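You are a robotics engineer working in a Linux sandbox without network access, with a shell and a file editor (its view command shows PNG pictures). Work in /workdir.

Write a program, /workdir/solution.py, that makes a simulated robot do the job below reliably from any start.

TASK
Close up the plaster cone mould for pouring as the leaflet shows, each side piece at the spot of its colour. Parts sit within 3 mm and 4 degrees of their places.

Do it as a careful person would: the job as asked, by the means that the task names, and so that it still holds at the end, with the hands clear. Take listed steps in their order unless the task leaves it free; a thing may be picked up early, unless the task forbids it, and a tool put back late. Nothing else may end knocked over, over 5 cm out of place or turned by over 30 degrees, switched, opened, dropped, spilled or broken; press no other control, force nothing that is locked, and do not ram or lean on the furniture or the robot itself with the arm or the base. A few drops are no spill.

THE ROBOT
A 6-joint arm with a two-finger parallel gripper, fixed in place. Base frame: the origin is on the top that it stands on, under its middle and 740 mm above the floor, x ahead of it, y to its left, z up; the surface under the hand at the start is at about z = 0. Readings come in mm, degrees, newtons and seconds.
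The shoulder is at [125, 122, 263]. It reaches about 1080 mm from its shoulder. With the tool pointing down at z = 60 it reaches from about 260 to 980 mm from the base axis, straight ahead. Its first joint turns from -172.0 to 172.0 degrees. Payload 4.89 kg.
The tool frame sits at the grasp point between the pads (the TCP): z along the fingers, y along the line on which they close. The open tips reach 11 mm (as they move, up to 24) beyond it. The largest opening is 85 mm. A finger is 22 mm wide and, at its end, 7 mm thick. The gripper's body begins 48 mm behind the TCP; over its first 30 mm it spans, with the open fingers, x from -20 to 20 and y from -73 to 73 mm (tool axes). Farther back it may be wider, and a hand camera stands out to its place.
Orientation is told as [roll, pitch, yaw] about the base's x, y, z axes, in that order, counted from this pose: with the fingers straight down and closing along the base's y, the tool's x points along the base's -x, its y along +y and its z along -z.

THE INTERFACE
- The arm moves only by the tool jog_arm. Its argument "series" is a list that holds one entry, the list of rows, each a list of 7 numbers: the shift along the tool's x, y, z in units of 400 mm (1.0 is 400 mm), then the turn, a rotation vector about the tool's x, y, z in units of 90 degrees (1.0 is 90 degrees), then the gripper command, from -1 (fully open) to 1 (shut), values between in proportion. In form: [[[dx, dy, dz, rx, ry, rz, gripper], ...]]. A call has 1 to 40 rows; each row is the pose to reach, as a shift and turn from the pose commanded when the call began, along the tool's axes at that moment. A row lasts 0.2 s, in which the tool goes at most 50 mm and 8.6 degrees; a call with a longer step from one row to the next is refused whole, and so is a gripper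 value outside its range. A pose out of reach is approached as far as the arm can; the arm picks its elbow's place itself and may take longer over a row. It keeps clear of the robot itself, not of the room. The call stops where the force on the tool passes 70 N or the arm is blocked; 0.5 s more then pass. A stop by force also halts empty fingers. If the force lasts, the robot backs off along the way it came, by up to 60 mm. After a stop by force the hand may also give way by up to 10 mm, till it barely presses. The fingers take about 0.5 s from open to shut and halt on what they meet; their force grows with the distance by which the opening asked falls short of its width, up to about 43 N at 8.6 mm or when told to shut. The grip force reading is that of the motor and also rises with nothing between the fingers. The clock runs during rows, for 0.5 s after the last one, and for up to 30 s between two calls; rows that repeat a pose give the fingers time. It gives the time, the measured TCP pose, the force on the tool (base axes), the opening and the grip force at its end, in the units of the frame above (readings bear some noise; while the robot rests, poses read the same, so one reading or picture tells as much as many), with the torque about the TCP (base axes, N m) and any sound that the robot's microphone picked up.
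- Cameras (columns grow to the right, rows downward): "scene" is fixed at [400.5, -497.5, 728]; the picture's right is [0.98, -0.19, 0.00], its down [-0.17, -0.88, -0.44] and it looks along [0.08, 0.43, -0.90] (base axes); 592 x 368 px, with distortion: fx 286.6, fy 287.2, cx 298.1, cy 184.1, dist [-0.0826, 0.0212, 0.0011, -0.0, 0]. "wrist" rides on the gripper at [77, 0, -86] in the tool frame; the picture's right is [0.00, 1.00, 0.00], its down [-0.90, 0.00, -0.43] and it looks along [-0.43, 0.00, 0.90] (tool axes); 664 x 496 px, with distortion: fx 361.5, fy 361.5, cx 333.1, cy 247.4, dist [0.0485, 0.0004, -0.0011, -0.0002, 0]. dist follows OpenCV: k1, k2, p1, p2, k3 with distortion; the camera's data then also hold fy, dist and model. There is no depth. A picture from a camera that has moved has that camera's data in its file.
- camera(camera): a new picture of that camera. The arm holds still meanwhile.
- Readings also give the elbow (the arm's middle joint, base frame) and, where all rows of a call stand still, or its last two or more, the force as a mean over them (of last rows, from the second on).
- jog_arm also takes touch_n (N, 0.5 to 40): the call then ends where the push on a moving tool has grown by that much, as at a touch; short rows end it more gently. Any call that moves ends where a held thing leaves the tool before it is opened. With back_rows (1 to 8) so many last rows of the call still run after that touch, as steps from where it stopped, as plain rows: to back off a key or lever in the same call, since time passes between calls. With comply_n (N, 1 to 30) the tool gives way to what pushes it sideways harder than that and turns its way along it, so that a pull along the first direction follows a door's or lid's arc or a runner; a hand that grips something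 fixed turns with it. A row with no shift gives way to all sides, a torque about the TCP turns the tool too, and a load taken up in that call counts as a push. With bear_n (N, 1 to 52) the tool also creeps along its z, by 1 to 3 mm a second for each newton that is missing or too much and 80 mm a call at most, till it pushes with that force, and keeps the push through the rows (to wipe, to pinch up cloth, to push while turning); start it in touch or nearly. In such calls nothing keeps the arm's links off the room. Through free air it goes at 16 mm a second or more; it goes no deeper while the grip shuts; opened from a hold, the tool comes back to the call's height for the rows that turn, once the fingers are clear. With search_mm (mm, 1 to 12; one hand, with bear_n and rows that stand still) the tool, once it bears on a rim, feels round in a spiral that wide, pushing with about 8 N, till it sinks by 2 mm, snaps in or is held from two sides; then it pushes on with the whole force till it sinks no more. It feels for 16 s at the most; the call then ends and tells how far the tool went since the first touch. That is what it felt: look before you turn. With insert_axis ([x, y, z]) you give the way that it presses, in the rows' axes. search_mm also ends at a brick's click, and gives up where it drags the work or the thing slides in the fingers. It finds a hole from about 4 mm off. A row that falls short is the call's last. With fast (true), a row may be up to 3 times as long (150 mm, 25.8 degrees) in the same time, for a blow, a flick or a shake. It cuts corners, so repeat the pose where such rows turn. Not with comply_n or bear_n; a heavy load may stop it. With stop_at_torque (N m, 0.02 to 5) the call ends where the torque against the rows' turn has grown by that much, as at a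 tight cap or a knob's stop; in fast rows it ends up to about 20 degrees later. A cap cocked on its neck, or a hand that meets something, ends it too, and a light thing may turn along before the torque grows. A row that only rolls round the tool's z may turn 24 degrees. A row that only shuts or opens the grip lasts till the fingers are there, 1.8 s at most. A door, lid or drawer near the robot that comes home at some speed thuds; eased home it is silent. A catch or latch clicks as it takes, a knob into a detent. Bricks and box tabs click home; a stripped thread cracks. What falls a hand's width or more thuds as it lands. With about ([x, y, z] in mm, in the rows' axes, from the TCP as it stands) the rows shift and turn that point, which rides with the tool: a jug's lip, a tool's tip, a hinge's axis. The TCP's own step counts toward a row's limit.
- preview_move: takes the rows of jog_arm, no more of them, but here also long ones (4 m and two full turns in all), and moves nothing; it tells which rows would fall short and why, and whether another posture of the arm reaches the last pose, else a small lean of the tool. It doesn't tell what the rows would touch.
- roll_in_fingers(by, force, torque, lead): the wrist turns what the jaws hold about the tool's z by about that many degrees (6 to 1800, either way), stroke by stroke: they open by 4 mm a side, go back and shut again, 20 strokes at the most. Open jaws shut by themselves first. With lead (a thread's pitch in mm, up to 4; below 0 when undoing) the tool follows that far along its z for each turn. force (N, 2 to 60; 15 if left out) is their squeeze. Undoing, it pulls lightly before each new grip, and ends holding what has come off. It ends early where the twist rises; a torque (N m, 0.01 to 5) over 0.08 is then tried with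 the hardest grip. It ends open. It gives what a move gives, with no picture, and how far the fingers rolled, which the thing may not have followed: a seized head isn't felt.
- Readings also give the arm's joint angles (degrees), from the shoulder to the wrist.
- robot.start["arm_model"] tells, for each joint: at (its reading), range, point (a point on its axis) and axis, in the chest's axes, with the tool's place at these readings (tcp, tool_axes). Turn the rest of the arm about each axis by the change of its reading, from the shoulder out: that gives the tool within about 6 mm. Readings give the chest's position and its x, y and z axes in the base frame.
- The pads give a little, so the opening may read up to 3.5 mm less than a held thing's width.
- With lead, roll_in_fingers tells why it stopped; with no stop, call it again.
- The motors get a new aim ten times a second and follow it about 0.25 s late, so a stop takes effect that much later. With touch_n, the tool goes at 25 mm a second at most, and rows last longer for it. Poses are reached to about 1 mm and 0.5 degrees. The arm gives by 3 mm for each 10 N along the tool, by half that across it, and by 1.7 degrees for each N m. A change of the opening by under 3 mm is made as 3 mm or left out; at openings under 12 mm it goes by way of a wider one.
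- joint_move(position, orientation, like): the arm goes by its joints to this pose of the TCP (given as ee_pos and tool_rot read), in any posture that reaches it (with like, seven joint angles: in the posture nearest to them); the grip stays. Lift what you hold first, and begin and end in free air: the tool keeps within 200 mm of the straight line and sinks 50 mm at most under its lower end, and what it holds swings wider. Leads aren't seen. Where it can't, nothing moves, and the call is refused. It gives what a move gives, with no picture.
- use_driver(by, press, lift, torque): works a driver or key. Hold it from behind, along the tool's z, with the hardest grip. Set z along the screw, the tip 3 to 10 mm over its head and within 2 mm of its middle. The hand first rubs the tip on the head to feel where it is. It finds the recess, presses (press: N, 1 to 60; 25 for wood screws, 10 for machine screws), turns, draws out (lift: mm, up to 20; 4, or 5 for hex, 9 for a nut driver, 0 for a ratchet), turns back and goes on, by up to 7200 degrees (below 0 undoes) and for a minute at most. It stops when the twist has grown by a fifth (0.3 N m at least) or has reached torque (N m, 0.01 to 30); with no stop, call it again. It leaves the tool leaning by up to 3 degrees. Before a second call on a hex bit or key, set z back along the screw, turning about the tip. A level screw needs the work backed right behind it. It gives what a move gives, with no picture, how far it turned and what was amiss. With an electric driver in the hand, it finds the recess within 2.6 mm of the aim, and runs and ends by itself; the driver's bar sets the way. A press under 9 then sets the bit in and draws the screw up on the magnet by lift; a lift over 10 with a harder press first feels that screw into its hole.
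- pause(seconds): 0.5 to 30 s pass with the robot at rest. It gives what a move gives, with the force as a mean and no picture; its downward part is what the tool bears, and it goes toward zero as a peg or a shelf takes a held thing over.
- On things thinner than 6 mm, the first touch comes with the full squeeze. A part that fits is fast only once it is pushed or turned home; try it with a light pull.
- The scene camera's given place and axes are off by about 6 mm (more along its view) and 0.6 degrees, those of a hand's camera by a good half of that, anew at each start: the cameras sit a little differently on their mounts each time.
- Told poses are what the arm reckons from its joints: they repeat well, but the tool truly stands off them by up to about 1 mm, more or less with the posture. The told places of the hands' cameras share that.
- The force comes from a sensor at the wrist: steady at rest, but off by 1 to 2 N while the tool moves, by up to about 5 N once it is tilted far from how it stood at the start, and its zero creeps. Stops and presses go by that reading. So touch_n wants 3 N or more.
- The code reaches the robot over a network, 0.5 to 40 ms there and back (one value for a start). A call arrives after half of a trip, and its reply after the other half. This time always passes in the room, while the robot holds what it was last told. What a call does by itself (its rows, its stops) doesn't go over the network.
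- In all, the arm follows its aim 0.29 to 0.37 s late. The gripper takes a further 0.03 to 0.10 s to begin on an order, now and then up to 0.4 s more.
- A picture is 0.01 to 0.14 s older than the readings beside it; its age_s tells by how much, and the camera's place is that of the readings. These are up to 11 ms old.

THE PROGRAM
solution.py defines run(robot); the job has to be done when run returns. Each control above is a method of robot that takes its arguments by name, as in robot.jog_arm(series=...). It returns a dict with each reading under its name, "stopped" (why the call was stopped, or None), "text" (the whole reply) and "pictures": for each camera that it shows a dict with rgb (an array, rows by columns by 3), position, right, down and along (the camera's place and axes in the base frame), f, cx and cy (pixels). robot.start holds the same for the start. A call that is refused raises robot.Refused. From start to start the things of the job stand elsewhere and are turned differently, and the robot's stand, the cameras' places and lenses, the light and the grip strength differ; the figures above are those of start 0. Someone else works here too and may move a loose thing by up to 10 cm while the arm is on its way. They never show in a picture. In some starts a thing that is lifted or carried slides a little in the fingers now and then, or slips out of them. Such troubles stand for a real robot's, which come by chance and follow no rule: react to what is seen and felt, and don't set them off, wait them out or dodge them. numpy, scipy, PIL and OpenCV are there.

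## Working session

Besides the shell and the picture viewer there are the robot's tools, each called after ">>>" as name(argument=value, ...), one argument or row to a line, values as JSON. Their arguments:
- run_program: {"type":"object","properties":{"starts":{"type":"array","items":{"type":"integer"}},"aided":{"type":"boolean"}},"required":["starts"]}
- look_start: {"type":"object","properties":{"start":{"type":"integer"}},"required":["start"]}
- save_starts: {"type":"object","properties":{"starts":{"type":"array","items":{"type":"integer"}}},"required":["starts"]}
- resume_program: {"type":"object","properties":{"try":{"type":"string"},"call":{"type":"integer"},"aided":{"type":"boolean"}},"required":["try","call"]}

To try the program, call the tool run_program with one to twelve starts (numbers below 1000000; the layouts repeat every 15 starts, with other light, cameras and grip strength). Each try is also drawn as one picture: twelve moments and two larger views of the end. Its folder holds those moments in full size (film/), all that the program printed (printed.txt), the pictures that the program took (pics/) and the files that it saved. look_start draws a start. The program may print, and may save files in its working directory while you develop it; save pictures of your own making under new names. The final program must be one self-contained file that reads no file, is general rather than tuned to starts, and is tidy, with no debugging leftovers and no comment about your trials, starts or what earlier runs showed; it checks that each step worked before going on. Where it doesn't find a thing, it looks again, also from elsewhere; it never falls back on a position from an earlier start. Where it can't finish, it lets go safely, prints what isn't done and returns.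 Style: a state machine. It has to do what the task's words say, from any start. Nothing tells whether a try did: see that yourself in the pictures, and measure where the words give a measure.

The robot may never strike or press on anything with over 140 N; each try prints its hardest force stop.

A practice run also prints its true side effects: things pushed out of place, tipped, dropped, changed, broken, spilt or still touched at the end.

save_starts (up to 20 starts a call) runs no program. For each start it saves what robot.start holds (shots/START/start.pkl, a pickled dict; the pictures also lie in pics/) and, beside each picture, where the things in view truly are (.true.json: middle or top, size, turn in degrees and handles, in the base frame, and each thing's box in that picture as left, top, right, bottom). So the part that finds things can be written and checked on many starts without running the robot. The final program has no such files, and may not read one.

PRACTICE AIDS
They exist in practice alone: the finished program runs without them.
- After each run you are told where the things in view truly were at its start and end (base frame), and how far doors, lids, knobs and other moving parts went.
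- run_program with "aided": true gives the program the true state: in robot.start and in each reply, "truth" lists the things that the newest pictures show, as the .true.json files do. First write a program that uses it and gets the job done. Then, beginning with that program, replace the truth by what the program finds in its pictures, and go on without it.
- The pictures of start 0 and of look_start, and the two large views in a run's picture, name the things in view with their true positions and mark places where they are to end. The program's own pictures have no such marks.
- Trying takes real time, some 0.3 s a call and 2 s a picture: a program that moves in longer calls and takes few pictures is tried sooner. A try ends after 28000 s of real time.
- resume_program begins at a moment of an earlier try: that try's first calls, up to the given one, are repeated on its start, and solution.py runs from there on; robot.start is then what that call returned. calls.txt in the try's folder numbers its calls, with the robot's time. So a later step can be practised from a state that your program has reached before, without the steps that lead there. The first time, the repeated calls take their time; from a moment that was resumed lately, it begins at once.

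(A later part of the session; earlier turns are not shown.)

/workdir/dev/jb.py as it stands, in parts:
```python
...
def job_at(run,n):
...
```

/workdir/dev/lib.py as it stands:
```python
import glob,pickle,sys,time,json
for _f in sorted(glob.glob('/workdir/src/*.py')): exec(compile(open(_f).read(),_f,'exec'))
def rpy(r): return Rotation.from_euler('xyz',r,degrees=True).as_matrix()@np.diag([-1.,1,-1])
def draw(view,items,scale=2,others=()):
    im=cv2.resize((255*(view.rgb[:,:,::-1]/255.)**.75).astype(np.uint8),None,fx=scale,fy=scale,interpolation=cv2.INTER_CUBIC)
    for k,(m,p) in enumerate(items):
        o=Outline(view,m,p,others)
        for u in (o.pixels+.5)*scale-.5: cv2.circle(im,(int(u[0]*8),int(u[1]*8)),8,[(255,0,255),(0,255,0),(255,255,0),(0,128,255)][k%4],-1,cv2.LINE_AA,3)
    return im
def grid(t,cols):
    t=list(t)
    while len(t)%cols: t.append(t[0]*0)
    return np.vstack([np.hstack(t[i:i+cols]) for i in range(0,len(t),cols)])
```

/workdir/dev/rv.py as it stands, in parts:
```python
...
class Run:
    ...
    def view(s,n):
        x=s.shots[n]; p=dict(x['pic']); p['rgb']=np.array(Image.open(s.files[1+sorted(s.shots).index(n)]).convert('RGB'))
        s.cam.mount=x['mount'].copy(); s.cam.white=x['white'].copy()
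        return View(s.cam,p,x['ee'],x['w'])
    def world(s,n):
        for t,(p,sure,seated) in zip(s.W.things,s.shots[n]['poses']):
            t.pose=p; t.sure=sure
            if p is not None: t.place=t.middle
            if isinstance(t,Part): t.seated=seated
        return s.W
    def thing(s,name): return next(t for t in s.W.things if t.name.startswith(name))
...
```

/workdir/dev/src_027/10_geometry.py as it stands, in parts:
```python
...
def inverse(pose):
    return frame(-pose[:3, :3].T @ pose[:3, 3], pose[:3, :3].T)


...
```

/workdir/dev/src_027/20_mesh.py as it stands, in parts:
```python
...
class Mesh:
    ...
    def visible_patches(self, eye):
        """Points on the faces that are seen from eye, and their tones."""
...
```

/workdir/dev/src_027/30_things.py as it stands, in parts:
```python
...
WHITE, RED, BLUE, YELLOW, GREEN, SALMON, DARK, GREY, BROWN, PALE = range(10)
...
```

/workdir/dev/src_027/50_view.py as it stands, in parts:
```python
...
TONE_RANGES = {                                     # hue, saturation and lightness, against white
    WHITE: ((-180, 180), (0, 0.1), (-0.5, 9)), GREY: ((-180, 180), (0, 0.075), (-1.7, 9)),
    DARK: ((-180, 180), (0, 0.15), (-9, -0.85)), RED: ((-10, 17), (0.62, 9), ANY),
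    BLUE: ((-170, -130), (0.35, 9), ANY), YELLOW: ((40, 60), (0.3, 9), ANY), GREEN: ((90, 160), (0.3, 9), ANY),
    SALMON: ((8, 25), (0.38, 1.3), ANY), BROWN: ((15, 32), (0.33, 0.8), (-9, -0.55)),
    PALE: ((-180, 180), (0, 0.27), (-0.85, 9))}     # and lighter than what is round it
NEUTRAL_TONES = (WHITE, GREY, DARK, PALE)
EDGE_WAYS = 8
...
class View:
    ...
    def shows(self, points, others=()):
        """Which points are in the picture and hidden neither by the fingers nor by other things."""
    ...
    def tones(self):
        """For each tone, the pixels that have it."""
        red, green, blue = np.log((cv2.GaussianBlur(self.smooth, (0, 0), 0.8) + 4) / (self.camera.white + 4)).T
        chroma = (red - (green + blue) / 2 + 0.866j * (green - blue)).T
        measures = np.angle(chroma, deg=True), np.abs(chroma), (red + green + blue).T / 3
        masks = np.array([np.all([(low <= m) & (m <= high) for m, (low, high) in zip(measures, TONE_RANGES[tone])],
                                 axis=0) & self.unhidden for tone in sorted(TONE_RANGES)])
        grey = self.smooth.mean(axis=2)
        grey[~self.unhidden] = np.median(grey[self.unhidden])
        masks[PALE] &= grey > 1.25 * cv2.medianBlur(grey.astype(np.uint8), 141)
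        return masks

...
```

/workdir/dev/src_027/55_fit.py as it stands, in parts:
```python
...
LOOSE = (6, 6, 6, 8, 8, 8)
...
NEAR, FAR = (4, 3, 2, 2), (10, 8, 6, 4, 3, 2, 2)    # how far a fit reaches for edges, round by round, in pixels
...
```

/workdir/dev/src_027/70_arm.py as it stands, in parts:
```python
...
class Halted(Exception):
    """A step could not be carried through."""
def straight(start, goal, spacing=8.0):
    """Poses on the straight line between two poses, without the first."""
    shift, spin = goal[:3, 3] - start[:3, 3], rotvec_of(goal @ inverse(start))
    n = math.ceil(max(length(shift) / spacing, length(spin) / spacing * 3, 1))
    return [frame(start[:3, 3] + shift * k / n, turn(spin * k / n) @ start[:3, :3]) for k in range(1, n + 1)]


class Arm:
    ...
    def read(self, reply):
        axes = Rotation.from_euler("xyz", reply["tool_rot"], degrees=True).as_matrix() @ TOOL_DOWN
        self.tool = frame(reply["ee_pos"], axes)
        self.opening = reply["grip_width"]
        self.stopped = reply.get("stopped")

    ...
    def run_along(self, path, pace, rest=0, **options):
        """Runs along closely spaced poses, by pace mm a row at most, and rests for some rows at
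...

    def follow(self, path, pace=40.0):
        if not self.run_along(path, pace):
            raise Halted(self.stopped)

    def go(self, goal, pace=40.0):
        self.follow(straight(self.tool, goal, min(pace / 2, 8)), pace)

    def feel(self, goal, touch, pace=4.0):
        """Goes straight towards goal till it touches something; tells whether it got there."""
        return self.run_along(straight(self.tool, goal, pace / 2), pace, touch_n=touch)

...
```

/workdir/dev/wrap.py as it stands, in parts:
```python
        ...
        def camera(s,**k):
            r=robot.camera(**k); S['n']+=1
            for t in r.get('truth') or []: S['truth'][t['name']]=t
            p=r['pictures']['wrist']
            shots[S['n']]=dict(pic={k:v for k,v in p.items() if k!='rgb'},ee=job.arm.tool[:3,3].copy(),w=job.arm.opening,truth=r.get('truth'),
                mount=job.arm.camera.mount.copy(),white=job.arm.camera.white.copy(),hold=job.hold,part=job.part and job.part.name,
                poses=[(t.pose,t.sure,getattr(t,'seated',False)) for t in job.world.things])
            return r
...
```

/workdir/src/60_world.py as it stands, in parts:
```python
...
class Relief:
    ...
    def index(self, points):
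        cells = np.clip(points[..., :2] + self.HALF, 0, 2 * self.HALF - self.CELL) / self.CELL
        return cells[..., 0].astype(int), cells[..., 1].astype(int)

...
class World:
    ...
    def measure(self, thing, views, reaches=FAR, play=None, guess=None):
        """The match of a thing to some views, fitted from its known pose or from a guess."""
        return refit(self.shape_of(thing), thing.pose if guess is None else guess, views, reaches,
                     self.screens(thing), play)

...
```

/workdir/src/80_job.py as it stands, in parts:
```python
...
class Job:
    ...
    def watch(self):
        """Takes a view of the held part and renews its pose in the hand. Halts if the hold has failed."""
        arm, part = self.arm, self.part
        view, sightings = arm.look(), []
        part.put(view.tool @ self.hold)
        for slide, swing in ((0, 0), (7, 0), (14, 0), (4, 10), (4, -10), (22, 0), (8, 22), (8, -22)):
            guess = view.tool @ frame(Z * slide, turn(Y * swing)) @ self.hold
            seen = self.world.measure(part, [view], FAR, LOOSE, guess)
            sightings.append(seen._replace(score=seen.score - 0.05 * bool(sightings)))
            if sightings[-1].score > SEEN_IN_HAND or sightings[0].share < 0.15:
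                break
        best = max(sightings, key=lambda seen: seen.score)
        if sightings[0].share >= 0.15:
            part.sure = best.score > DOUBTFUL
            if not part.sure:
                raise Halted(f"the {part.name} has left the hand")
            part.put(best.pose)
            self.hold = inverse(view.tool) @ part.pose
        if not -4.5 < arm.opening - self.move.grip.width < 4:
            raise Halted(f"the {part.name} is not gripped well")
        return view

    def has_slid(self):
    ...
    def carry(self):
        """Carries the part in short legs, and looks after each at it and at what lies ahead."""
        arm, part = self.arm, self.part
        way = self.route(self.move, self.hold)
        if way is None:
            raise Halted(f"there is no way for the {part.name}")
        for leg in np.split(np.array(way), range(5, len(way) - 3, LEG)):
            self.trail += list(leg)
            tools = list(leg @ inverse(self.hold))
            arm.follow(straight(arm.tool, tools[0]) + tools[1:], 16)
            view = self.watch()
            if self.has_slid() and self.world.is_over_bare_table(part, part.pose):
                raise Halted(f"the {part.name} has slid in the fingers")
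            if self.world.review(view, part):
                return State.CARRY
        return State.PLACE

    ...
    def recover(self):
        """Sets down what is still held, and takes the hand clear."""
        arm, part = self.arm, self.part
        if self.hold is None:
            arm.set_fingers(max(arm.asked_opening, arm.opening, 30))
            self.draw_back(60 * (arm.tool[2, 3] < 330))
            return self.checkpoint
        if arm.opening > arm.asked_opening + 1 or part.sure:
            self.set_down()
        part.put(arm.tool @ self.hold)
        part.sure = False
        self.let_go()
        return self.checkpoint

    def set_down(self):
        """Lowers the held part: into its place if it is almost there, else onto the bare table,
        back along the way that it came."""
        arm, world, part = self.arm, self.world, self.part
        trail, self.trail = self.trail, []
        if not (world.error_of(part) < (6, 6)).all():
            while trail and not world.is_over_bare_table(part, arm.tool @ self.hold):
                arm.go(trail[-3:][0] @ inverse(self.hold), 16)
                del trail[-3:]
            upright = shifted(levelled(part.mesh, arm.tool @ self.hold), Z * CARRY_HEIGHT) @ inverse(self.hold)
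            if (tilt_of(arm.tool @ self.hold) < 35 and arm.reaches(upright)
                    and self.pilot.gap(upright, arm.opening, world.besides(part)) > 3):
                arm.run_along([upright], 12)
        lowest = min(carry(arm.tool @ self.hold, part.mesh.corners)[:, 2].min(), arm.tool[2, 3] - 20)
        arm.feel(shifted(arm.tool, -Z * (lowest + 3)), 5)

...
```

```bash
cd /workdir; f=runs/028_start209/log.txt; n=$(grep -n "held thing left" $f | head -1 | cut -d: -f1); sed -n "$((n-8)),$((n+45))p" $f | cut -c1-230; grep -n -i "force\|stop" runs/028_start209/calls.txt | head -30
```

```text
[ 97   178s]    measure red piece n1 0.73 sh 1.00 moved [ 0.3  0.3 -0.3]  true [274.0, -262.0, 48.0] -129.0 0
[101   183s]    watch 0.66 sh 0.83 w 36.1 hold [-0.5  1.   0.3] [0.1 0.  0.4] low -0.8 at [ 274.9 -260.5   46.9]  true [274.0, -261.0, 48.0] -129.0 0 Fz 4.6
[101   183s] CARRY red piece cpu 37
[103   184s]    watch 0.66 sh 0.83 w 36.1 hold [-0.5  1.   0.3] [0.2 0.1 0.3] low 12.6 at [ 279.6 -263.    60.4]  true [279.0, -264.0, 61.0] -129.0 0 Fz -1.9
[105   185s]    watch 0.67 sh 0.83 w 36.1 hold [-0.6  0.9  0.4] [0.2 0.1 0.4] low 13.0 at [ 302.3 -280.3   60.6]  true [301.0, -281.0, 61.0] -150.0 0 Fz -1.6
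[107   187s]    watch 0.71 sh 0.83 w 36.1 hold [-0.5  0.9  0.4] [0.2 0.1 0.4] low 12.4 at [ 317.1 -294.7   60.2]  true [316.0, -295.0, 61.0] -172.0 0 Fz -1.4
[109   188s]    watch 0.72 sh 0.83 w 36.1 hold [-0.5  1.   0.2] [0.2 0.1 0.3] low 13.9 at [ 333.6 -308.8   61.5]  true [333.0, -309.0, 62.0] 167.0 0 Fz -1.3
[111   190s]    watch 0.72 sh 0.84 w 36.1 hold [-0.5  1.   0.1] [0.2 0.1 0.2] low 26.8 at [ 354.9 -317.3   74.4]  true [354.0, -317.0, 75.0] 145.0 0 Fz -1.8
[112   192s]    stop: stopped in row 4: the held thing left the tool; the commanded pose is  [ 367.5 -316.4  134.2] [ 0.3 -0.2  1.3]
[112   192s]   HALT in carry : stopped in row 4: the held thing left the tool; the commanded pose is now the measured one
[112   192s] RECOVER red piece cpu 37
[117   197s]   HALT in recover : the arm fell short of its goal
[117   197s] RECOVER red piece cpu 38
[118   198s]    stop: stopped in row 2: the force on the tool passed its limit at 96 N (the  [ 346.3 -320.9  120.5] [ 0.8 -0.6  1.7]
[119   199s]    stop: stopped in row 3: the force on the tool changed by as much as was aske [ 346.4 -320.3  119.1] [0.7 0.1 1.6]
[119   199s]    let go, off [46.9 88.5  6.3] [-0.4 -0.4 51.2]
[121   202s] INSPECT red piece cpu 38
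[123   203s]    look_at [ 476.7 -354.6   36.9] (280,) [-46. 485. 172.   4.  -6.  53.]
[125   207s]    look_at [ 476.7 -354.6   36.9] (280,) [-65. 490. 173.   1.   8. -85.]
[125   207s]    measure foot n2 0.83 sh 1.00 moved [ 0.3 -0.2 -0.2]  true [476.0, -355.0, 18.0] 94.0 0
[125   207s]    measure tip insert n2 0.88 sh 0.88 moved [-0.2 -0.2 -0. ] off [ 0.4  0.6 -0. ] [  0.   -0.  -60.1]  true [476.0, -354.0, 32.0] 29.0 0
[125   207s]    search red piece e0 0.84 [ 359.5 -318.5   47.6] tilt 0  true [359.0, -319.0, 48.0] 148.0 0
[125   207s]    review: red piece [ 359.5 -318.5   47.6] yaw 148.1 tilt 0.1 true [359.0, -319.0, 48.0] 148.0 0 True
[125   207s] CHOOSE red piece cpu 40
[125   207s] LOCATE red piece cpu 40
[127   211s]    look_at [ 359.5 -318.5   47.6] (340,) [-67. 390. 252.  -5.  -2. -27.]
[127   211s]    review: foot [ 475.1 -355.    18.1] yaw 93.7 tilt 0.0 true [476.0, -355.0, 18.0] 94.0 0 True
[127   211s]    review: tip insert [ 474.5 -354.7   32. ] yaw 33.5 tilt 0.0 true [476.0, -354.0, 32.0] 29.0 0 True
[127   211s]    review: red piece [ 358.3 -319.2   47.7] yaw 148.0 tilt 0.1 true [359.0, -319.0, 48.0] 148.0 0 True
[127   211s]    measure red piece n1 0.86 sh 1.00 moved [-0.  0. -0.]  true [359.0, -319.0, 48.0] 148.0 0
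[127   211s] PLAN red piece cpu 40
[127   211s]    move foot red piece [ 358.3 -319.2   47.7] yaw 148.0 tilt 0.1 true [359.0, -319.0, 48.0] 148.0 0 pick [-66. 414.  64.  -0.  -0.  11.] put [-56. 490.  92.   0.  -0.  76.] open 54 cost 0
[127   211s] PICK red piece cpu 40
[129   213s]    measure red piece n1 0.76 sh 1.00 moved [ 1.   0.1 -0.2]  true [359.0, -319.0, 48.0] 148.0 0
[129   213s]    review: foot [ 476.5 -355.5   17.5] yaw 93.6 tilt 0.1 true [476.0, -355.0, 18.0] 94.0 0 True
[129   213s]    review: tip insert [ 475.8 -355.2   31.4] yaw 33.4 tilt 0.1 true [476.0, -354.0, 32.0] 29.0 0 True
[131   215s]    measure red piece n1 0.76 sh 1.00 moved [ 0.1 -0.3 -0.1]  true [359.0, -319.0, 48.0] 148.0 0
[136   221s]    watch 0.72 sh 0.84 w 36.1 hold [-0.6  1.1  0.2] [0.4 0.2 0.3] low -0.9 at [ 359.9 -319.3   46.8]  true [359.0, -319.0, 48.0] 148.0 0 Fz 1.1
[136   221s] CARRY red piece cpu 41
[138   222s]    watch 0.72 sh 0.84 w 36.1 hold [-0.5  1.1  0.1] [0.4 0.2 0.2] low 26.5 at [ 359.9 -318.8   74.3]  true [359.0, -319.0, 75.0] 148.0 0 Fz -2.1
[140   224s]    watch 0.70 sh 0.84 w 36.1 hold [-0.6  1.1  0.2] [0.4 0.3 0.2] low 48.1 at [ 379.8 -316.3   95.8]  true [379.0, -316.0, 96.0] 134.0 0 Fz -1.2
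[142   226s]    watch 0.73 sh 0.83 w 36.1 hold [-0.6  1.1  0.2] [0.5 0.3 0.3] low 48.1 at [ 404.3 -315.8   95.8]  true [404.0, -315.0, 96.0] 112.0 0 Fz -1.6
[144   227s]    watch 0.74 sh 0.83 w 36.1 hold [-0.7  1.1  0.3] [0.5 0.4 0.3] low 45.5 at [ 434.9 -315.3   93.3]  true [435.0, -315.0, 94.0] 94.0 1 Fz -1.0
[144   227s] PLACE red piece cpu 41
[146   228s]    watch 0.74 sh 0.83 w 36.1 hold [-0.7  1.1  0.3] [0.5 0.4 0.3] low 45.8 at [ 434.6 -315.3   93.4]  true [435.0, -315.0, 94.0] 94.0 1 Fz -1.1
[146   228s]    align 0.83 sh 0.71 foot moved [0.3 0.1 0.1] [-0.  0. -0.] part off [19.8 20.3 18.3] [ 0.1 -0.  -0.1]
[148   230s]    watch 0.76 sh 0.83 w 36.1 hold [-0.6  1.1  0.1] [0.5 0.2 0.2] low 38.6 at [ 452.8 -331.    86.5]  true [453.0, -330.0, 87.0] 94.0 1 Fz -1.6
[148   230s]    align 0.77 sh 0.69 foot moved [-0.2 -0.3  0.2] [0.  0.  0.1] part off [ 2.9  3.2 11.4] [0.1 0.6 0.4]
[150   231s]    watch 0.76 sh 0.84 w 36.1 hold [-0.6  1.1  0.1] [0.5 0.3 0.2] low 39.7 at [ 456.2 -334.2   87.4]  true [456.0, -333.0, 88.0] 94.0 0 Fz -1.8
[150   231s]    align 0.71 sh 0.69 foot moved [-0.  -0.2  0.1] [ 0. -0. -0.] part off [-0.1  0.6 11.9] [ 0.2 -0.1 -0.2]
[155   237s]    stop: stopped in row 6: the force on the tool changed by as much as was aske [ 447.3 -328.5  112.8] [ 0.2  0.5 -0.7]
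[156   237s]    watch 0.76 sh 0.77 w 36.1 hold [-0.7  1.1  0.2] [0.7 0.5 0.3] low 27.4 at [ 456.2 -333.5   75.2]  true [456.0, -333.0, 76.0] 94.0 0 Fz -0.7
[156   237s]    let go, off [ 0.9  0.1 -0.3] [-0.1 -0.4  0.2]
[158   240s] INSPECT red piece cpu 42
```

```bash
cd /workdir; f=runs/028_start203/log.txt; n=$(grep -n "HALT" $f | head -1 | cut -d: -f1); sed -n "$((n-8)),$((n+75))p" $f | cut -c1-230
```

```text
[ 93   169s] CARRY red piece cpu 42
[ 95   171s]    watch 0.81 sh 0.75 w 35.5 hold [-0.6 -0.1  1.1] [-0.1 -0.3  1.1] low 13.1 at [ 209.4 -229.6   61.3]  true [210.0, -229.0, 62.0] -157.0 1 Fz -1.6
[ 97   172s]    watch 0.94 sh 0.75 w 35.5 hold [-0.6 -0.1  1.1] [-0.1 -0.3  1.1] low 12.1 at [ 246.4 -223.    60.1]  true [246.0, -222.0, 61.0] -143.0 0 Fz -1.7
[ 99   174s]    watch 0.95 sh 0.76 w 35.5 hold [-0.7 -0.1  1.2] [-0.2 -0.2  1.1] low 12.3 at [ 278.4 -222.8   60.5]  true [278.0, -222.0, 62.0] -121.0 0 Fz -1.9
[101   175s]    watch 0.94 sh 0.76 w 35.5 hold [-0.7 -0.1  1.2] [-0.2 -0.2  1.1] low 13.2 at [ 311.9 -221.9   61.1]  true [312.0, -221.0, 62.0] -101.0 0 Fz -1.7
[103   177s]    watch 0.90 sh 0.76 w 35.5 hold [-0.7 -0.1  1. ] [-0.2 -0.2  1.1] low 13.3 at [ 344.2 -223.2   61.2]  true [344.0, -223.0, 62.0] -81.0 0 Fz -1.8
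[105   178s]    watch 0.92 sh 0.76 w 35.5 hold [-0.7 -0.1  1.1] [-0.2 -0.1  1.1] low 12.3 at [ 376.5 -222.    60.2]  true [376.0, -222.0, 61.0] -63.0 0 Fz -2.1
[107   180s]    watch 0.11/0.37/0.84 sh 0.76 w 30.4 hold [ 0.9 -0.  15.6] [ 0.1 -0.9  0.5] low -0.6 at [ 405.9 -222.1   47.2]  true [405.0, -222.0, 48.0] -47.0 1 Fz 4.5
[107   180s]   HALT in carry : the red piece is not gripped well
[107   180s] RECOVER red piece cpu 43
[109   183s]    stop: stopped in row 4: the force on the tool changed by as much as was aske [ 422.  -218.6   99.1] [-0.3  0.3 -1.8]
[109   183s]    let go, off [-64.6 145.1 -28.2] [  0.   -0.2 -42.7]
[111   186s] INSPECT red piece cpu 43
[113   187s]    look_at [ 429.2 -369.6   36.5] (280,) [-50. 484. 171.   3.  -6.  69.]
[115   192s]    look_at [ 429.2 -369.6   36.5] (280,) [-71. 474. 171.  -0.   8. -92.]
[115   192s]    measure foot n2 0.90 sh 1.00 moved [-0.2  0.1 -0.1]  true [428.0, -369.0, 18.0] -4.0 0
[115   192s]    measure tip insert n2 0.90 sh 0.88 moved [ 0.  0. -0.] off [-0.6 -0.3  0. ] [-0.  -0.  29.7]  true [428.0, -370.0, 32.0] 158.0 0
[115   192s]    review: red piece [ 407.5 -222.7   47.4] yaw -48.1 tilt 0.1 true [406.0, -222.0, 48.0] -48.0 0 True
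[115   192s] CHOOSE red piece cpu 44
[115   192s] LOCATE red piece cpu 44
[117   195s]    look_at [ 407.5 -222.7   47.4] (340,) [-53. 367. 250.  -6.  -1. -13.]
[117   195s]    review: blue piece [ 590.3 -386.5   47.6] yaw -70.6 tilt 0.0 true [591.0, -384.0, 48.0] -70.0 0 True
[117   195s]    measure red piece n1 0.91 sh 1.00 moved [-1.1  0.3  0.1]  true [406.0, -222.0, 48.0] -48.0 0
[117   195s] PLAN red piece cpu 44
[117   195s]    move foot red piece [ 406.4 -222.4   47.5] yaw -48.4 tilt 0.0 true [406.0, -222.0, 48.0] -48.0 0 pick [-50. 396.  64.   0.  -0.  43.] put [-56. 509.  92.   0.   0.  -6.] open 54 cost 0
[117   195s] PICK red piece cpu 45
[119   197s]    measure red piece n1 0.88 sh 1.00 moved [ 0.8  0.3 -0.3]  true [406.0, -222.0, 48.0] -48.0 0
[119   197s]    review: yellow piece [ 537.4 -200.8   47.5] yaw 35.5 tilt 0.0 true [536.0, -200.0, 48.0] 36.0 0 True
[121   199s]    measure red piece n1 0.86 sh 1.00 moved [-0.5 -0.3 -0.1]  true [406.0, -222.0, 48.0] -48.0 0
[125   204s]    watch 0.34/0.34/0.09/0.34/0.19/0.08/0.09/0.09 sh 0.73 w 36.0 hold [0.2 0.4 0.2] [0.3 0.  0.1] low -0.6 at [ 407.6 -222.1   47.2]  true [407.0, -222.0, 48.0] -48.0 0 Fz 0.1
[125   204s]   HALT in pick : the red piece has left the hand
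[125   204s] RECOVER red piece cpu 45
[127   207s]    stop: stopped in row 4: the force on the tool changed by as much as was aske [ 416.1 -220.5   84.8] [ 0.1 -0.3 -2.4]
[127   207s]    let go, off [-63.4 146.3 -27.7] [  0.   -0.  -43.2]
[129   210s] INSPECT red piece cpu 45
[131   211s]    look_at [ 428.9 -369.5   36.4] (280,) [-50. 484. 171.   3.  -7.  69.]
[133   216s]    look_at [ 428.9 -369.5   36.4] (280,) [-71. 475. 171.  -0.   7. -92.]
[133   216s]    measure foot n2 0.90 sh 1.00 moved [ 0.2 -0.2 -0. ]  true [428.0, -369.0, 18.0] -4.0 0
[133   216s]    measure tip insert n2 0.90 sh 0.88 moved [ 0. -0.  0.] off [-0.6 -0.3  0. ] [ 0.  -0.  29.7]  true [428.0, -370.0, 32.0] 158.0 0
[133   216s]    review: red piece [ 408.6 -222.8   47.5] yaw -48.3 tilt 0.1 true [407.0, -222.0, 48.0] -48.0 0 True
[133   216s] CHOOSE red piece cpu 46
[133   216s] LOCATE red piece cpu 46
[135   219s]    look_at [ 408.6 -222.8   47.5] (340,) [-53. 366. 250.  -5.  -1. -13.]
[135   219s]    review: red piece [ 407.3 -222.3   47.5] yaw -48.6 tilt 0.0 true [407.0, -222.0, 48.0] -48.0 0 True
[135   219s]    measure red piece n1 0.91 sh 1.00 moved [ 0. -0.  0.]  true [407.0, -222.0, 48.0] -48.0 0
[135   219s] PLAN red piece cpu 46
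[135   219s]    move foot red piece [ 407.3 -222.3   47.5] yaw -48.6 tilt 0.0 true [407.0, -222.0, 48.0] -48.0 0 pick [-48. 418.  63.  -4.  -3.  46.] put [-53. 513.  91.   0.  -5.  -3.] open 54 cost 0
[135   219s] PICK red piece cpu 46
[137   221s]    measure red piece n1 0.90 sh 1.00 moved [ 0.7 -0.1 -0.1]  true [407.0, -222.0, 48.0] -48.0 0
[139   222s]    measure red piece n1 0.88 sh 1.00 moved [-0.2 -0.  -0.4]  true [407.0, -222.0, 48.0] -48.0 0
[143   227s]    watch 0.32/0.32/0.11/0.32/0.22/0.08/0.09/0.07 sh 0.78 w 35.5 hold [-0.3 -0.1  0.2] [ 0.2  0.2 -0.2] low -0.8 at [ 407.7 -222.6   47.2]  true [407.0, -222.0, 48.0] -48.0 0 Fz 3.7
[143   227s]   HALT in pick : the red piece has left the hand
[143   227s] RECOVER red piece cpu 47
[145   230s]    stop: stopped in row 4: the force on the tool changed by as much as was aske [ 418.5 -220.7   84.9] [-0.2  0.4 -1.8]
[145   230s]    let go, off [-64.7 145.9 -27.1] [ -0.3   0.5 -43.4]
[147   233s] INSPECT red piece cpu 47
[149   234s]    look_at [ 429.1 -369.7   36.4] (280,) [-51. 484. 171.   3.  -6.  69.]
[151   239s]    look_at [ 429.1 -369.7   36.4] (280,) [-71. 474. 171.  -0.   7. -91.]
[151   239s]    measure foot n2 0.90 sh 1.00 moved [-0.1 -0.   0.4]  true [428.0, -369.0, 18.0] -4.0 0
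[151   239s]    measure tip insert n2 0.90 sh 0.89 moved [-0.1  0.  -0. ] off [-0.6 -0.3  0. ] [ 0.   0.  29.7]  true [428.0, -370.0, 32.0] 158.0 0
[151   239s]    review: red piece [ 408.  -222.9   47.5] yaw -48.6 tilt 0.1 true [406.0, -222.0, 48.0] -48.0 0 True
[151   239s] CHOOSE red piece cpu 48
[151   239s] LOCATE red piece cpu 48
[153   242s]    look_at [ 408.  -222.9   47.5] (340,) [-53. 366. 249.  -6.  -1. -14.]
[153   242s]    review: red piece [ 406.8 -222.5   47.5] yaw -48.7 tilt 0.0 true [406.0, -222.0, 48.0] -48.0 0 True
[153   242s]    measure red piece n1 0.90 sh 1.00 moved [ 0.  0. -0.]  true [406.0, -222.0, 48.0] -48.0 0
[153   242s] PLAN red piece cpu 48
[153   242s]    move foot red piece [ 406.8 -222.5   47.5] yaw -48.7 tilt 0.0 true [406.0, -222.0, 48.0] -48.0 0 pick [-48. 383.  63.   4.  -4.  46.] put [-56. 481.  90.   6.   1.  -6.] open 54 cost 0
[153   242s] PICK red piece cpu 48
[155   245s]    measure red piece n1 0.87 sh 1.00 moved [ 0.5  0.2 -0.3]  true [406.0, -222.0, 48.0] -48.0 0
[157   246s]    measure red piece n1 0.82 sh 1.00 moved [-0.3 -0.5 -0.1]  true [406.0, -222.0, 48.0] -48.0 0
[157   246s]    review: yellow piece [ 536.9 -201.3   47.5] yaw 35.5 tilt 0.1 true [536.0, -200.0, 48.0] 36.0 0 True
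[161   251s]    watch 0.91 sh 0.73 w 36.4 hold [ 0.8  0.3 -0.1] [0.3 0.2 0.5] low -1.0 at [ 407.6 -222.    46.8]  true [407.0, -222.0, 48.0] -49.0 0 Fz 0.1
[161   251s] CARRY red piece cpu 49
[163   252s]    watch 0.92 sh 0.73 w 36.4 hold [ 0.7  0.3 -0. ] [0.3 0.2 0.4] low 13.2 at [ 416.1 -222.4   61.4]  true [415.0, -222.0, 62.0] -49.0 1 Fz -2.2
[165   254s]    watch 0.87 sh 0.74 w 36.4 hold [0.7 0.3 0. ] [0.3 0.2 0.4] low 26.2 at [ 461.9 -242.4   74. ]  true [461.0, -242.0, 75.0] -31.0 0 Fz -2.7
[165   254s]    review: yellow piece [ 537.4 -200.5   47.3] yaw 35.6 tilt 0.1 true [536.0, -200.0, 48.0] 36.0 0 True
[167   255s]    watch 0.88 sh 0.73 w 36.4 hold [ 0.9  0.4 -0.1] [0.4 0.  0.5] low 49.3 at [ 474.7 -293.3   97. ]  true [474.0, -293.0, 97.0] -12.0 0 Fz -2.6
[169   257s]    watch 0.81 sh 0.73 w 36.4 hold [ 1.   0.4 -0.2] [0.4 0.  0.5] low 45.7 at [ 474.6 -333.5   93.3]  true [474.0, -334.0, 94.0] -5.0 0 Fz -2.2
[169   257s]    review: foot [ 429.  -368.7   17.4] yaw -5.0 tilt 0.1 true [428.0, -369.0, 18.0] -4.0 0 True
[169   257s]    review: tip insert [ 428.3 -368.9   31.4] yaw 24.7 tilt 0.1 true [428.0, -370.0, 32.0] 158.0 0 True
[169   257s] PLACE red piece cpu 50
[171   258s]    watch 0.80 sh 0.73 w 36.4 hold [ 1.   0.4 -0.2] [0.4 0.  0.5] low 45.2 at [ 474.5 -334.4   92.8]  true [474.0, -334.0, 93.0] -4.0 0 Fz -2.0
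[171   258s]    align 0.89 sh 0.70 foot moved [ 0.1 -0.1 -0.1] [ 0. -0. -0.] part off [19.9 19.4 17.9] [0.1 0.1 0.3]
```

```bash
cd /workdir; sed -n 110,122p runs/028_start209/calls.txt | cut -c1-260; cd dev; python rv.py 028_start209 111 123; cp img/z.png img/z1.png; python rv.py 028_start203 121 125 143 161 -p; python - <<'E'
import cv2,numpy as np
a=cv2.imread('img/z1.png'); b=cv2.imread('img/z.png'); cv2.imwrite('img/z.png',np.vstack([a,b]))
E
```

```text
110 190.2 s jog_arm
111 190.2 s camera
112 191.8 s jog_arm
113 192.8 s jog_arm
114 193.8 s jog_arm
115 194.7 s jog_arm
116 195.7 s jog_arm
117 196.7 s jog_arm
118 197.5 s jog_arm
119 198.6 s jog_arm
120 200.1 s jog_arm
121 201.6 s jog_arm
122 203.1 s jog_arm
```

View /workdir/dev/img/z.png

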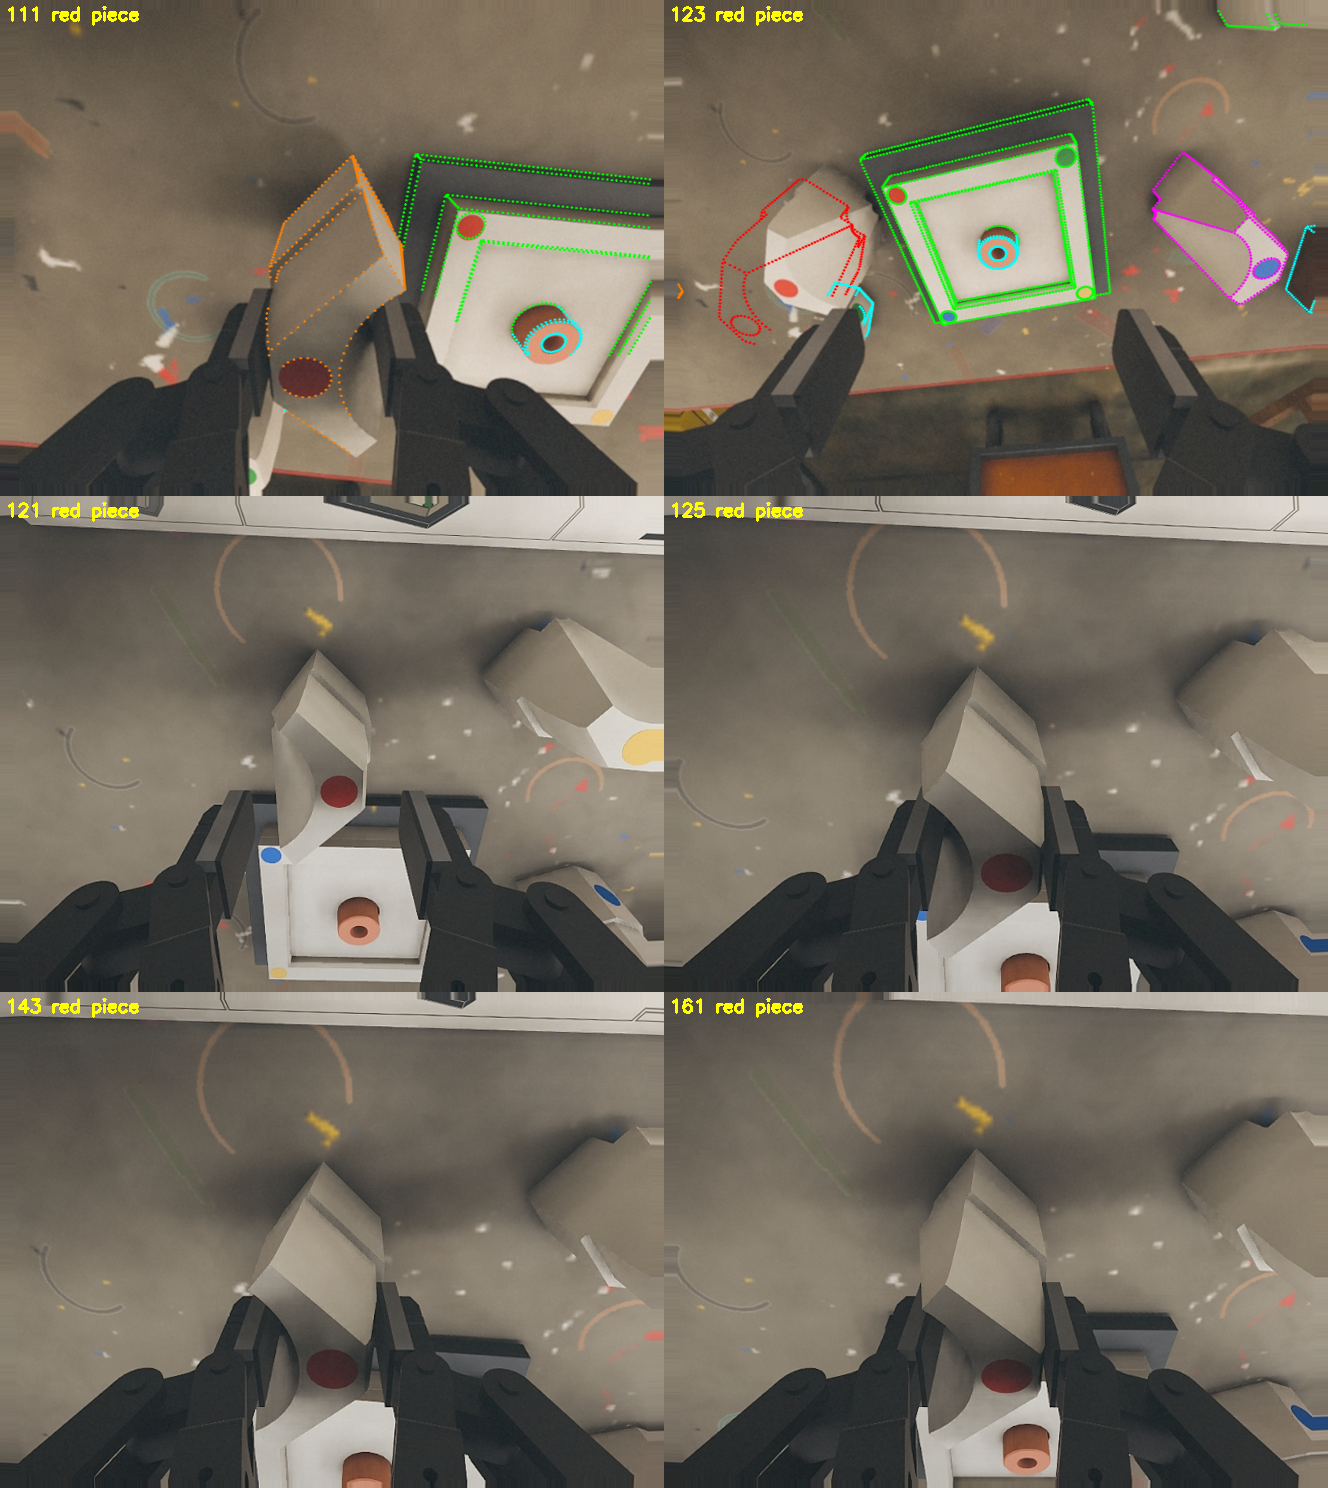

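```bash
cd /workdir/dev; cat > t32.py <<'E'
from rv import *
out=collections.defaultdict(list)
for run in sorted(glob.glob('/workdir/runs/02[2378]_*')):
    r=Run(run)
    ns=[n for n in sorted(r.shots) if r.shots[n]['hold'] is not None]
    for n in ns[::2]:
        x=r.shots[n]; t=r.thing(x['part'])
        cols=set(t.mesh.face_tones)-set(NEUTRAL_TONES)
        if not cols: continue
        v=r.view(n); pose=v.tool@x['hold']
        pts,tones=t.mesh.visible_patches(carry(inverse(pose),v.eye)); pts=carry(pose,pts); k=v.shows(pts)&(tones==list(cols)[0])
        if k.sum()<13: continue
        px=v.smooth[v.index(pts[k])]
        R,G,B=np.log((px+4)/(v.camera.white+4)).T; c=R-(G+B)/2+.866j*(G-B)
        out[t.name].append((np.median(np.abs(c)),np.angle(np.median(c.real)+1j*np.median(c.imag),deg=True),np.median((R+G+B)/3),int(run.split('start')[1]),n,*np.median(px,axis=0),np.percentile(v.smooth.min(axis=2),2)))
np.set_printoptions(precision=2)
for k,a in out.items():
    a=np.array(sorted(a)); print(k,len(a),'hue',np.percentile(a[:,1],[0,2,50,98,100]),'sat',np.percentile(a[:,0],[0,2,10,50]),'light',np.percentile(a[:,2],[0,10,50,100])); print(a[:5])
E
python t32.py; grep -h "watch" ../runs/028*/log.txt | awk '{for(i=1;i<=NF;i++) if($i=="w") print int($(i+1))}' | sort -n | uniq -c | tr '\n' ';'
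```

```text
tip insert 141 hue [11.18 12.91 18.82 23.04 23.77] sat [0.53 0.58 0.63 0.79] light [-1.6  -1.46 -1.2  -0.62]
[[  0.53  11.22  -1.56 205.    80.    64.44  37.01  28.97  23.14]
 [  0.54  11.18  -1.6  122.    47.    56.23  31.23  25.67  19.24]
 [  0.57  12.45  -1.44 211.    71.    68.79  39.23  31.28  25.21]
 [  0.58  14.21  -1.5  122.    51.    65.21  34.55  25.74  21.26]
 [  0.59  14.36  -1.45 210.    74.    73.98  42.71  32.75  23.11]]
red piece 181 hue [-8.33 -6.07  0.87  4.27  4.92] sat [0.42 0.53 0.67 0.85] light [-2.04 -1.8  -1.58 -1.21]
[[  0.42  -6.84  -2.04 203.   125.    37.98  22.57  23.39  17.27]
 [  0.47  -8.33  -1.91 126.   100.    43.45  22.56  22.31  21.49]
 [  0.49  -6.58  -1.95 126.    95.    42.23  21.56  21.33  20.74]
 [  0.51  -4.77  -1.95 203.   161.    46.76  24.08  24.56  17.87]
 [  0.55  -6.79  -1.99 126.    91.    41.73  19.59  19.58  19.05]]
blue piece 171 hue [-150.39 -149.57 -145.59 -142.05   42.65] sat [0.34 0.63 0.66 0.76] light [-1.95 -1.79 -1.54 -1.11]
[[   0.34   42.65   -1.25  210.    159.     78.83   67.83   47.72   23.46]
 [   0.56 -142.36   -1.54  212.    134.     35.76   43.43   63.37   23.2 ]
 [   0.63 -141.8    -1.4   212.    148.     40.69   50.85   77.88   23.91]
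 [   0.63 -142.74   -1.47  212.    142.     37.21   46.68   71.42   21.42]
 [   0.63 -141.3    -1.44  204.    167.     40.22   52.58   81.11   28.68]]
yellow piece 194 hue [44.39 45.24 49.3  53.19 53.93] sat [0.78 0.87 0.97 1.25] light [-1.73 -1.55 -1.31 -0.82]
[[  0.78  44.39  -1.52 209.   227.    69.71  50.54  22.81  24.83]
 [  0.84  45.03  -1.37 208.   201.    80.61  60.85  27.57  16.07]
 [  0.85  45.02  -1.38 209.   243.    86.01  61.87  25.68  25.66]
 [  0.87  46.32  -1.62  13.   180.    66.15  49.77  21.43  12.74]
 [  0.87  44.41  -1.65 130.   183.    68.05  48.1   19.83  21.05]]
green piece 174 hue [ 36.9  131.17 140.71 152.8  155.25] sat [0.08 0.36 0.39 0.5 ] light [-2.17 -1.9  -1.73 -0.67]
[[  0.08  36.9   -0.67 211.   237.   108.97 101.23  90.59  21.45]
 [  0.34 139.42  -1.66 126.   273.    35.36  49.26  34.49  25.46]
 [  0.35 140.27  -1.73 126.   269.    32.14  45.39  31.4   22.69]
 [  0.36 139.3   -1.76 126.   277.    30.93  44.45  30.56  21.81]
 [  0.37 148.62  -1.77 124.   247.    27.73  43.15  31.86  19.83]]
funnel 155 hue [-159.5  -157.82 -155.23 -153.11 -152.49] sat [0.63 0.66 0.71 0.8 ] light [-2.1  -1.97 -1.82 -1.16]
[[   0.63 -155.06   -2.    207.    379.     15.79   26.37   37.14   14.37]
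 [   0.65 -155.74   -1.91  150.    385.     17.37   30.42   40.76   15.97]
 [   0.65 -154.52   -1.87  209.    489.     19.46   31.65   40.42   17.86]
 [   0.66 -153.72   -1.81  201.    435.     18.24   32.06   46.05   16.73]
 [   0.67 -154.93   -1.91  124.    423.     17.27   30.59   44.64   16.3 ]]
      6 2;     27 17;    131 18;     80 29;     39 30;      1 31;      1 32;     11 34;    311 35;    323 36;      7 43;     97 44;     60 45;      7 54;      3 55;     89 56;     55 57;
```

```bash
cd /workdir; cat > dev/ed.py <<'E'
def sub(f,a,b):
    p='/workdir/src/'+f; s=open(p).read(); assert s.count(a)==1,(f,a,s.count(a))
    open(p,'w').write(s.replace(a,b))
E
python - <<'E'
import sys; sys.path.insert(0,'dev')
from ed import sub
sub('50_view.py','''NEUTRAL_TONES =''','''SHADED_RANGES = {RED: ((-22, 10), (0.28, 9), (-9, -1.6)), GREEN: ((100, 170), (0.2, 9), (-9, -1.6))}
NEUTRAL_TONES =''')
sub('50_view.py','''        masks = np.array([np.all([(low <= m) & (m <= high) for m, (low, high) in zip(measures, TONE_RANGES[tone])],
                                 axis=0) & self.unhidden for tone in sorted(TONE_RANGES)])
''','''        masks = np.zeros((len(TONE_RANGES), *chroma.shape), bool)
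        for tone, ranges in (*TONE_RANGES.items(), *SHADED_RANGES.items()):
            within = [(low <= measure) & (measure <= high) for measure, (low, high) in zip(measures, ranges)]
            masks[tone] |= np.all(within, axis=0) & self.unhidden
''')
sub('80_job.py','''        if not -4.5 < arm.opening - self.move.grip.width < 4:
            raise Halted(f"the {part.name} is not gripped well")
        return view
''','''        if not self.is_gripped():
            raise Halted(f"the {part.name} is not gripped well")
        return view

    def is_gripped(self):
        return -4.5 < self.arm.opening - self.move.grip.width < 4
''')
sub('80_job.py','''        if arm.opening > arm.asked_opening + 1 or part.sure:
''','''        if arm.opening > arm.asked_opening + 1 or part.sure and self.is_gripped():
''')
sub('80_job.py','''                arm.go(trail[-3:][0] @ inverse(self.hold), 16)
                del trail[-3:]
''','''                unhindered = arm.feel(trail[-3:][0] @ inverse(self.hold), 12, 8)
                trail = trail[:-3] if unhindered else []
''')
sub('80_job.py','''                arm.run_along([upright], 12)
''','''                arm.feel(upright, 12, 8)
''')
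sub('80_job.py','''            tools = list(leg @ inverse(self.hold))
            arm.follow(straight(arm.tool, tools[0]) + tools[1:], 16)
''','''            tools = leg @ inverse(self.hold)
            sinking = (np.maximum.accumulate(leg[:, 2, 3]) - leg[:, 2, 3]).max() > 6
            arm.follow(tools, 16, **({"touch_n": 15} if sinking else {}))
''')
sub('70_arm.py','''    def follow(self, path, pace=40.0):
        if not self.run_along(path, pace):
''','''    def follow(self, path, pace=40.0, **options):
        if not self.run_along(path, pace, **options):
''')
E
cd dev; cat > t33.py <<'E'
from jb import *
for run,n in (('028_start203',125),('028_start203',143),('027_start126',100),('027_start126',273)):
    r,J,v=job_at(run,n); m=J.world.measure(J.part,[v],FAR,LOOSE,v.tool@J.hold); print(run,n,m[:2])
E
python t33.py; cd ..; for s in 201 208 209 210 211 212; do echo == $s; grep -B3 -A4 "HALT in \(carry\|place\)" runs/028_start$s/log.txt | grep -v "review\|INSPECT\|look_at" | cut -c1-215; done
```

```text
028_start203 125 (np.float64(0.918787636130254), np.float64(0.7298136645962733))
028_start203 143 (np.float64(0.9053647804397343), np.float64(0.7757009345794392))
027_start126 100 (np.float64(0.6823455255681203), np.float64(0.7516556291390728))
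027_start126 273 (np.float64(0.7479468040820357), np.float64(0.9075342465753424))
== 201
[207   295s]    watch 0.83 sh 0.77 w 35.9 hold [ 0.1  0.4 -0.1] [ 0.2 -0.1  0.2] low 13.1 at [664.9 118.3  60.9]  true [665.0, 118.0, 61.0] 69.0 0 Fz -1.6
[209   297s]    watch 0.78 sh 0.77 w 35.9 hold [ 0.2  0.4 -0.2] [ 0.2 -0.1  0.3] low 12.8 at [668.3  52.9  60.4]  true [668.0, 53.0, 60.0] 64.0 0 Fz -2.2
[210   298s]    stop: stopped in row 6: the held thing left the tool; the commanded pose is  [648.7  11.9 134.5] [ 0.1 -1.  -0.1]
[210   298s]   HALT in carry : stopped in row 6: the held thing left the tool; the commanded pose is now the measured one
[210   298s] RECOVER yellow piece cpu 51
[215   304s]    stop: stopped in row 2: the force on the tool changed by as much as was aske [665.6  34.9 119. ] [-0.8 -1.2  3.1]
[215   304s]    let go, off [137.9 -27.9   5.4] [0.1 0.2 6.5]
== 208
[170   262s] CARRY yellow piece cpu 62
[172   263s]    watch 0.88 sh 0.84 w 35.6 hold [ 0.4  1.5 -0.1] [ 0.3 -0.   1.1] low 13.2 at [230.6 631.8  61. ]  true [230.0, 633.0, 61.0] -84.0 1 Fz -2.0
[174   265s]    watch 0.34/0.91 sh 0.74 w 31.6 hold [-1.6  4.8 11.8] [ 9.5 -2.1 -1.8] low -0.0 at [254.1 619.8  51. ]  true [254.0, 620.0, 51.0] -98.0 10 Fz 2.2
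[174   265s]   HALT in carry : the yellow piece is not gripped well
[174   265s] RECOVER yellow piece cpu 62
[176   268s]    stop: stopped in row 4: the force on the tool changed by as much as was aske [248.2 629.3  95.5] [ 0.2 -1.2 -0.1]
[176   268s]    let go, off [114.1 -28.3 -28.3] [  0.5  -0.3 161.2]
== 209
[109   188s]    watch 0.72 sh 0.83 w 36.1 hold [-0.5  1.   0.2] [0.2 0.1 0.3] low 13.9 at [ 333.6 -308.8   61.5]  true [333.0, -309.0, 62.0] 167.0 0 Fz -1.3
[111   190s]    watch 0.72 sh 0.84 w 36.1 hold [-0.5  1.   0.1] [0.2 0.1 0.2] low 26.8 at [ 354.9 -317.3   74.4]  true [354.0, -317.0, 75.0] 145.0 0 Fz -1.8
[112   192s]    stop: stopped in row 4: the held thing left the tool; the commanded pose is  [ 367.5 -316.4  134.2] [ 0.3 -0.2  1.3]
[112   192s]   HALT in carry : stopped in row 4: the held thing left the tool; the commanded pose is now the measured one
[112   192s] RECOVER red piece cpu 37
[117   197s]   HALT in recover : the arm fell short of its goal
[117   197s] RECOVER red piece cpu 38
[118   198s]    stop: stopped in row 2: the force on the tool passed its limit at 96 N (the  [ 346.3 -320.9  120.5] [ 0.8 -0.6  1.7]
--
[287   383s]    watch 0.74 sh 0.70 w 36.1 hold [-0.   0.   0.2] [-0.2  0.5 -0. ] low 13.3 at [ 375.7 -230.    61. ]  true [375.0, -230.0, 61.0] 82.0 1 Fz -1.6
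[289   385s]    watch 0.75 sh 0.70 w 36.1 hold [0.1 0.  0.2] [-0.2  0.5 -0. ] low 12.6 at [ 441.8 -213.4   60.2]  true [441.0, -214.0, 61.0] 87.0 0 Fz -1.5
[291   387s]    watch 0.10/0.74 sh 0.77 w 35.7 hold [ 0.4  0.8 13.6] [-0.1  0.4 -0.2] low 0.2 at [ 506.1 -218.9   47.8]  true [505.0, -219.0, 48.0] 91.0 0 Fz 0.1
[291   387s]   HALT in carry : the green piece has slid in the fingers
[291   387s] RECOVER green piece cpu 58
[293   390s]    stop: stopped in row 4: the force on the tool changed by as much as was aske [ 506.3 -215.2   99.4] [-0.6 -0.6 -1.7]
[293   390s]    let go, off [113.9  -9.7 -27.8] [-0.  -0.  -2.9]
--
[309   412s]    watch 0.75 sh 0.69 w 36.1 hold [-0.5  0.1 -0.2] [-0.2  0.1  0.7] low -0.4 at [ 506.  -219.1   47.3]  true [505.0, -219.0, 48.0] 90.0 0 Fz 1.0
[309   412s] CARRY green piece cpu 61
[311   413s]    watch 0.07/0.08/0.76 sh 0.75 w 36.9 hold [ 3.1 -0.1 16.3] [-5.  -1.3  0.6] low -0.6 at [ 511.  -219.8   48.8]  true [511.0, -220.0, 49.0] 91.0 4 Fz 0.1
[311   413s]   HALT in carry : the green piece has slid in the fingers
[311   413s] RECOVER green piece cpu 62
[313   417s]    stop: stopped in row 5: the force on the tool changed by as much as was aske [ 515.7 -216.5  102.5] [-0.3 -0.9 -1.4]
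[313   417s]    let go, off [111.6 -16.8 -26.6] [-0.  -0.2 -3.7]
== 210
== 211
[233   295s]    watch 0.87 sh 0.82 w 35.6 hold [-0.5  0.9  0.9] [0.4 0.5 0.4] low 11.4 at [ 519.7 -171.5   59.3]  true [520.0, -172.0, 59.0] 71.0 1 Fz -1.7
[235   297s]    watch 0.75 sh 0.82 w 35.6 hold [-0.5  1.   0.9] [0.4 0.5 0.4] low 13.1 at [ 511.4 -149.3   60.8]  true [512.0, -150.0, 61.0] 49.0 0 Fz -1.4
[237   299s]    watch 0.06/0.37/0.80 sh 0.79 w 30.4 hold [ 1.1  4.1 13.2] [5.8 6.6 2.6] low 0.1 at [ 505.9 -139.6   50.4]  true [506.0, -140.0, 50.0] 28.0 9 Fz 3.3
[237   299s]   HALT in carry : the green piece is not gripped well
[237   299s] RECOVER green piece cpu 48
[239   302s]    stop: stopped in row 4: the force on the tool changed by as much as was aske [ 515.  -139.4   98. ] [-0.8 -0.5 -1.3]
[239   302s]    let go, off [ 107.4 -129.2  -27.9] [ 0.3  0.2 88.4]
--
[257   330s] CARRY green piece cpu 51
[259   330s]    watch 0.76 sh 0.81 w 36.0 hold [-0.3  0.8  0.1] [0.6 0.2 0.7] low 13.3 at [ 503.9 -132.2   61.3]  true [504.0, -133.0, 61.0] 27.0 1 Fz -1.8
[261   332s]    watch 0.07/0.32/0.33/0.26/0.43/0.09/0.08/0.17 sh 0.77 w 30.0 hold [-0.3  0.8  0.1] [0.6 0.2 0.7] low 26.7 at [ 503.  -108.4   74.5]  true [503.0, -112.0, 60.0] 7.0 12 Fz -1.9
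[261   332s]   HALT in carry : the green piece has left the hand
[261   332s] RECOVER green piece cpu 51
[264   335s]    stop: stopped in row 2: the force on the tool changed by as much as was aske [ 506.  -112.7  102.9] [-0.5  0.4 -1.6]
[264   335s]    let go, off [  76.5 -110.2  -10.3] [-0.1 -0.1 69.2]
== 212
[177   254s] CARRY yellow piece cpu 46
[179   256s]    watch 0.90 sh 0.81 w 35.5 hold [-0.1 -1.3  0.5] [-0.9 -0.3 -0. ] low 11.8 at [ 823.2 -276.9   59.8]  true [823.0, -278.0, 60.0] 91.0 1 Fz -1.1
[181   257s]    watch 0.10/0.31/0.92 sh 0.81 w 32.8 hold [ 2.7 -0.6 14.4] [-2.8 -1.2  0. ] low -0.6 at [ 792.  -302.6   48.2]  true [790.0, -303.0, 49.0] 109.0 4 Fz 2.5
[181   257s]   HALT in carry : the yellow piece has slid in the fingers
[181   257s] RECOVER yellow piece cpu 47
[183   260s]    stop: stopped in row 4: the force on the tool changed by as much as was aske [ 793.2 -306.8   99. ] [-0.2  0.5  0.9]
[183   260s]    let go, off [-160.   200.2  -27.5] [   0.3   -0.5 -164.7]
--
[341   437s]    watch 0.81 sh 0.80 w 45.2 hold [-0.1 -0.6 -0. ] [-0.4 -0.4  0.1] low 13.0 at [ 877.6 -240.6   31.1]  true [878.0, -241.0, 32.0] 71.0 0 Fz -1.1
[343   439s]    watch 0.82 sh 0.80 w 45.2 hold [-0.1 -0.6 -0. ] [-0.4 -0.4  0.1] low 12.9 at [ 843.9 -272.    31.1]  true [844.0, -272.0, 32.0] 66.0 0 Fz -1.0
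[344   441s]    stop: stopped in row 4: the held thing left the tool; the commanded pose is  [ 792.8 -298.2   61. ] [ 0.1 -1.   3.5]
[344   441s]   HALT in carry : stopped in row 4: the held thing left the tool; the commanded pose is now the measured one
[344   441s] RECOVER cover cpu 68
[346   443s]    stop: stopped in row 2: the force on the tool changed by as much as was aske [ 793.3 -297.7   61. ] [0.  0.9 0.9]
[346   443s]    let go, off [132.5 243.1 -98.5] [ 0.3 -0.1 17.6]
```

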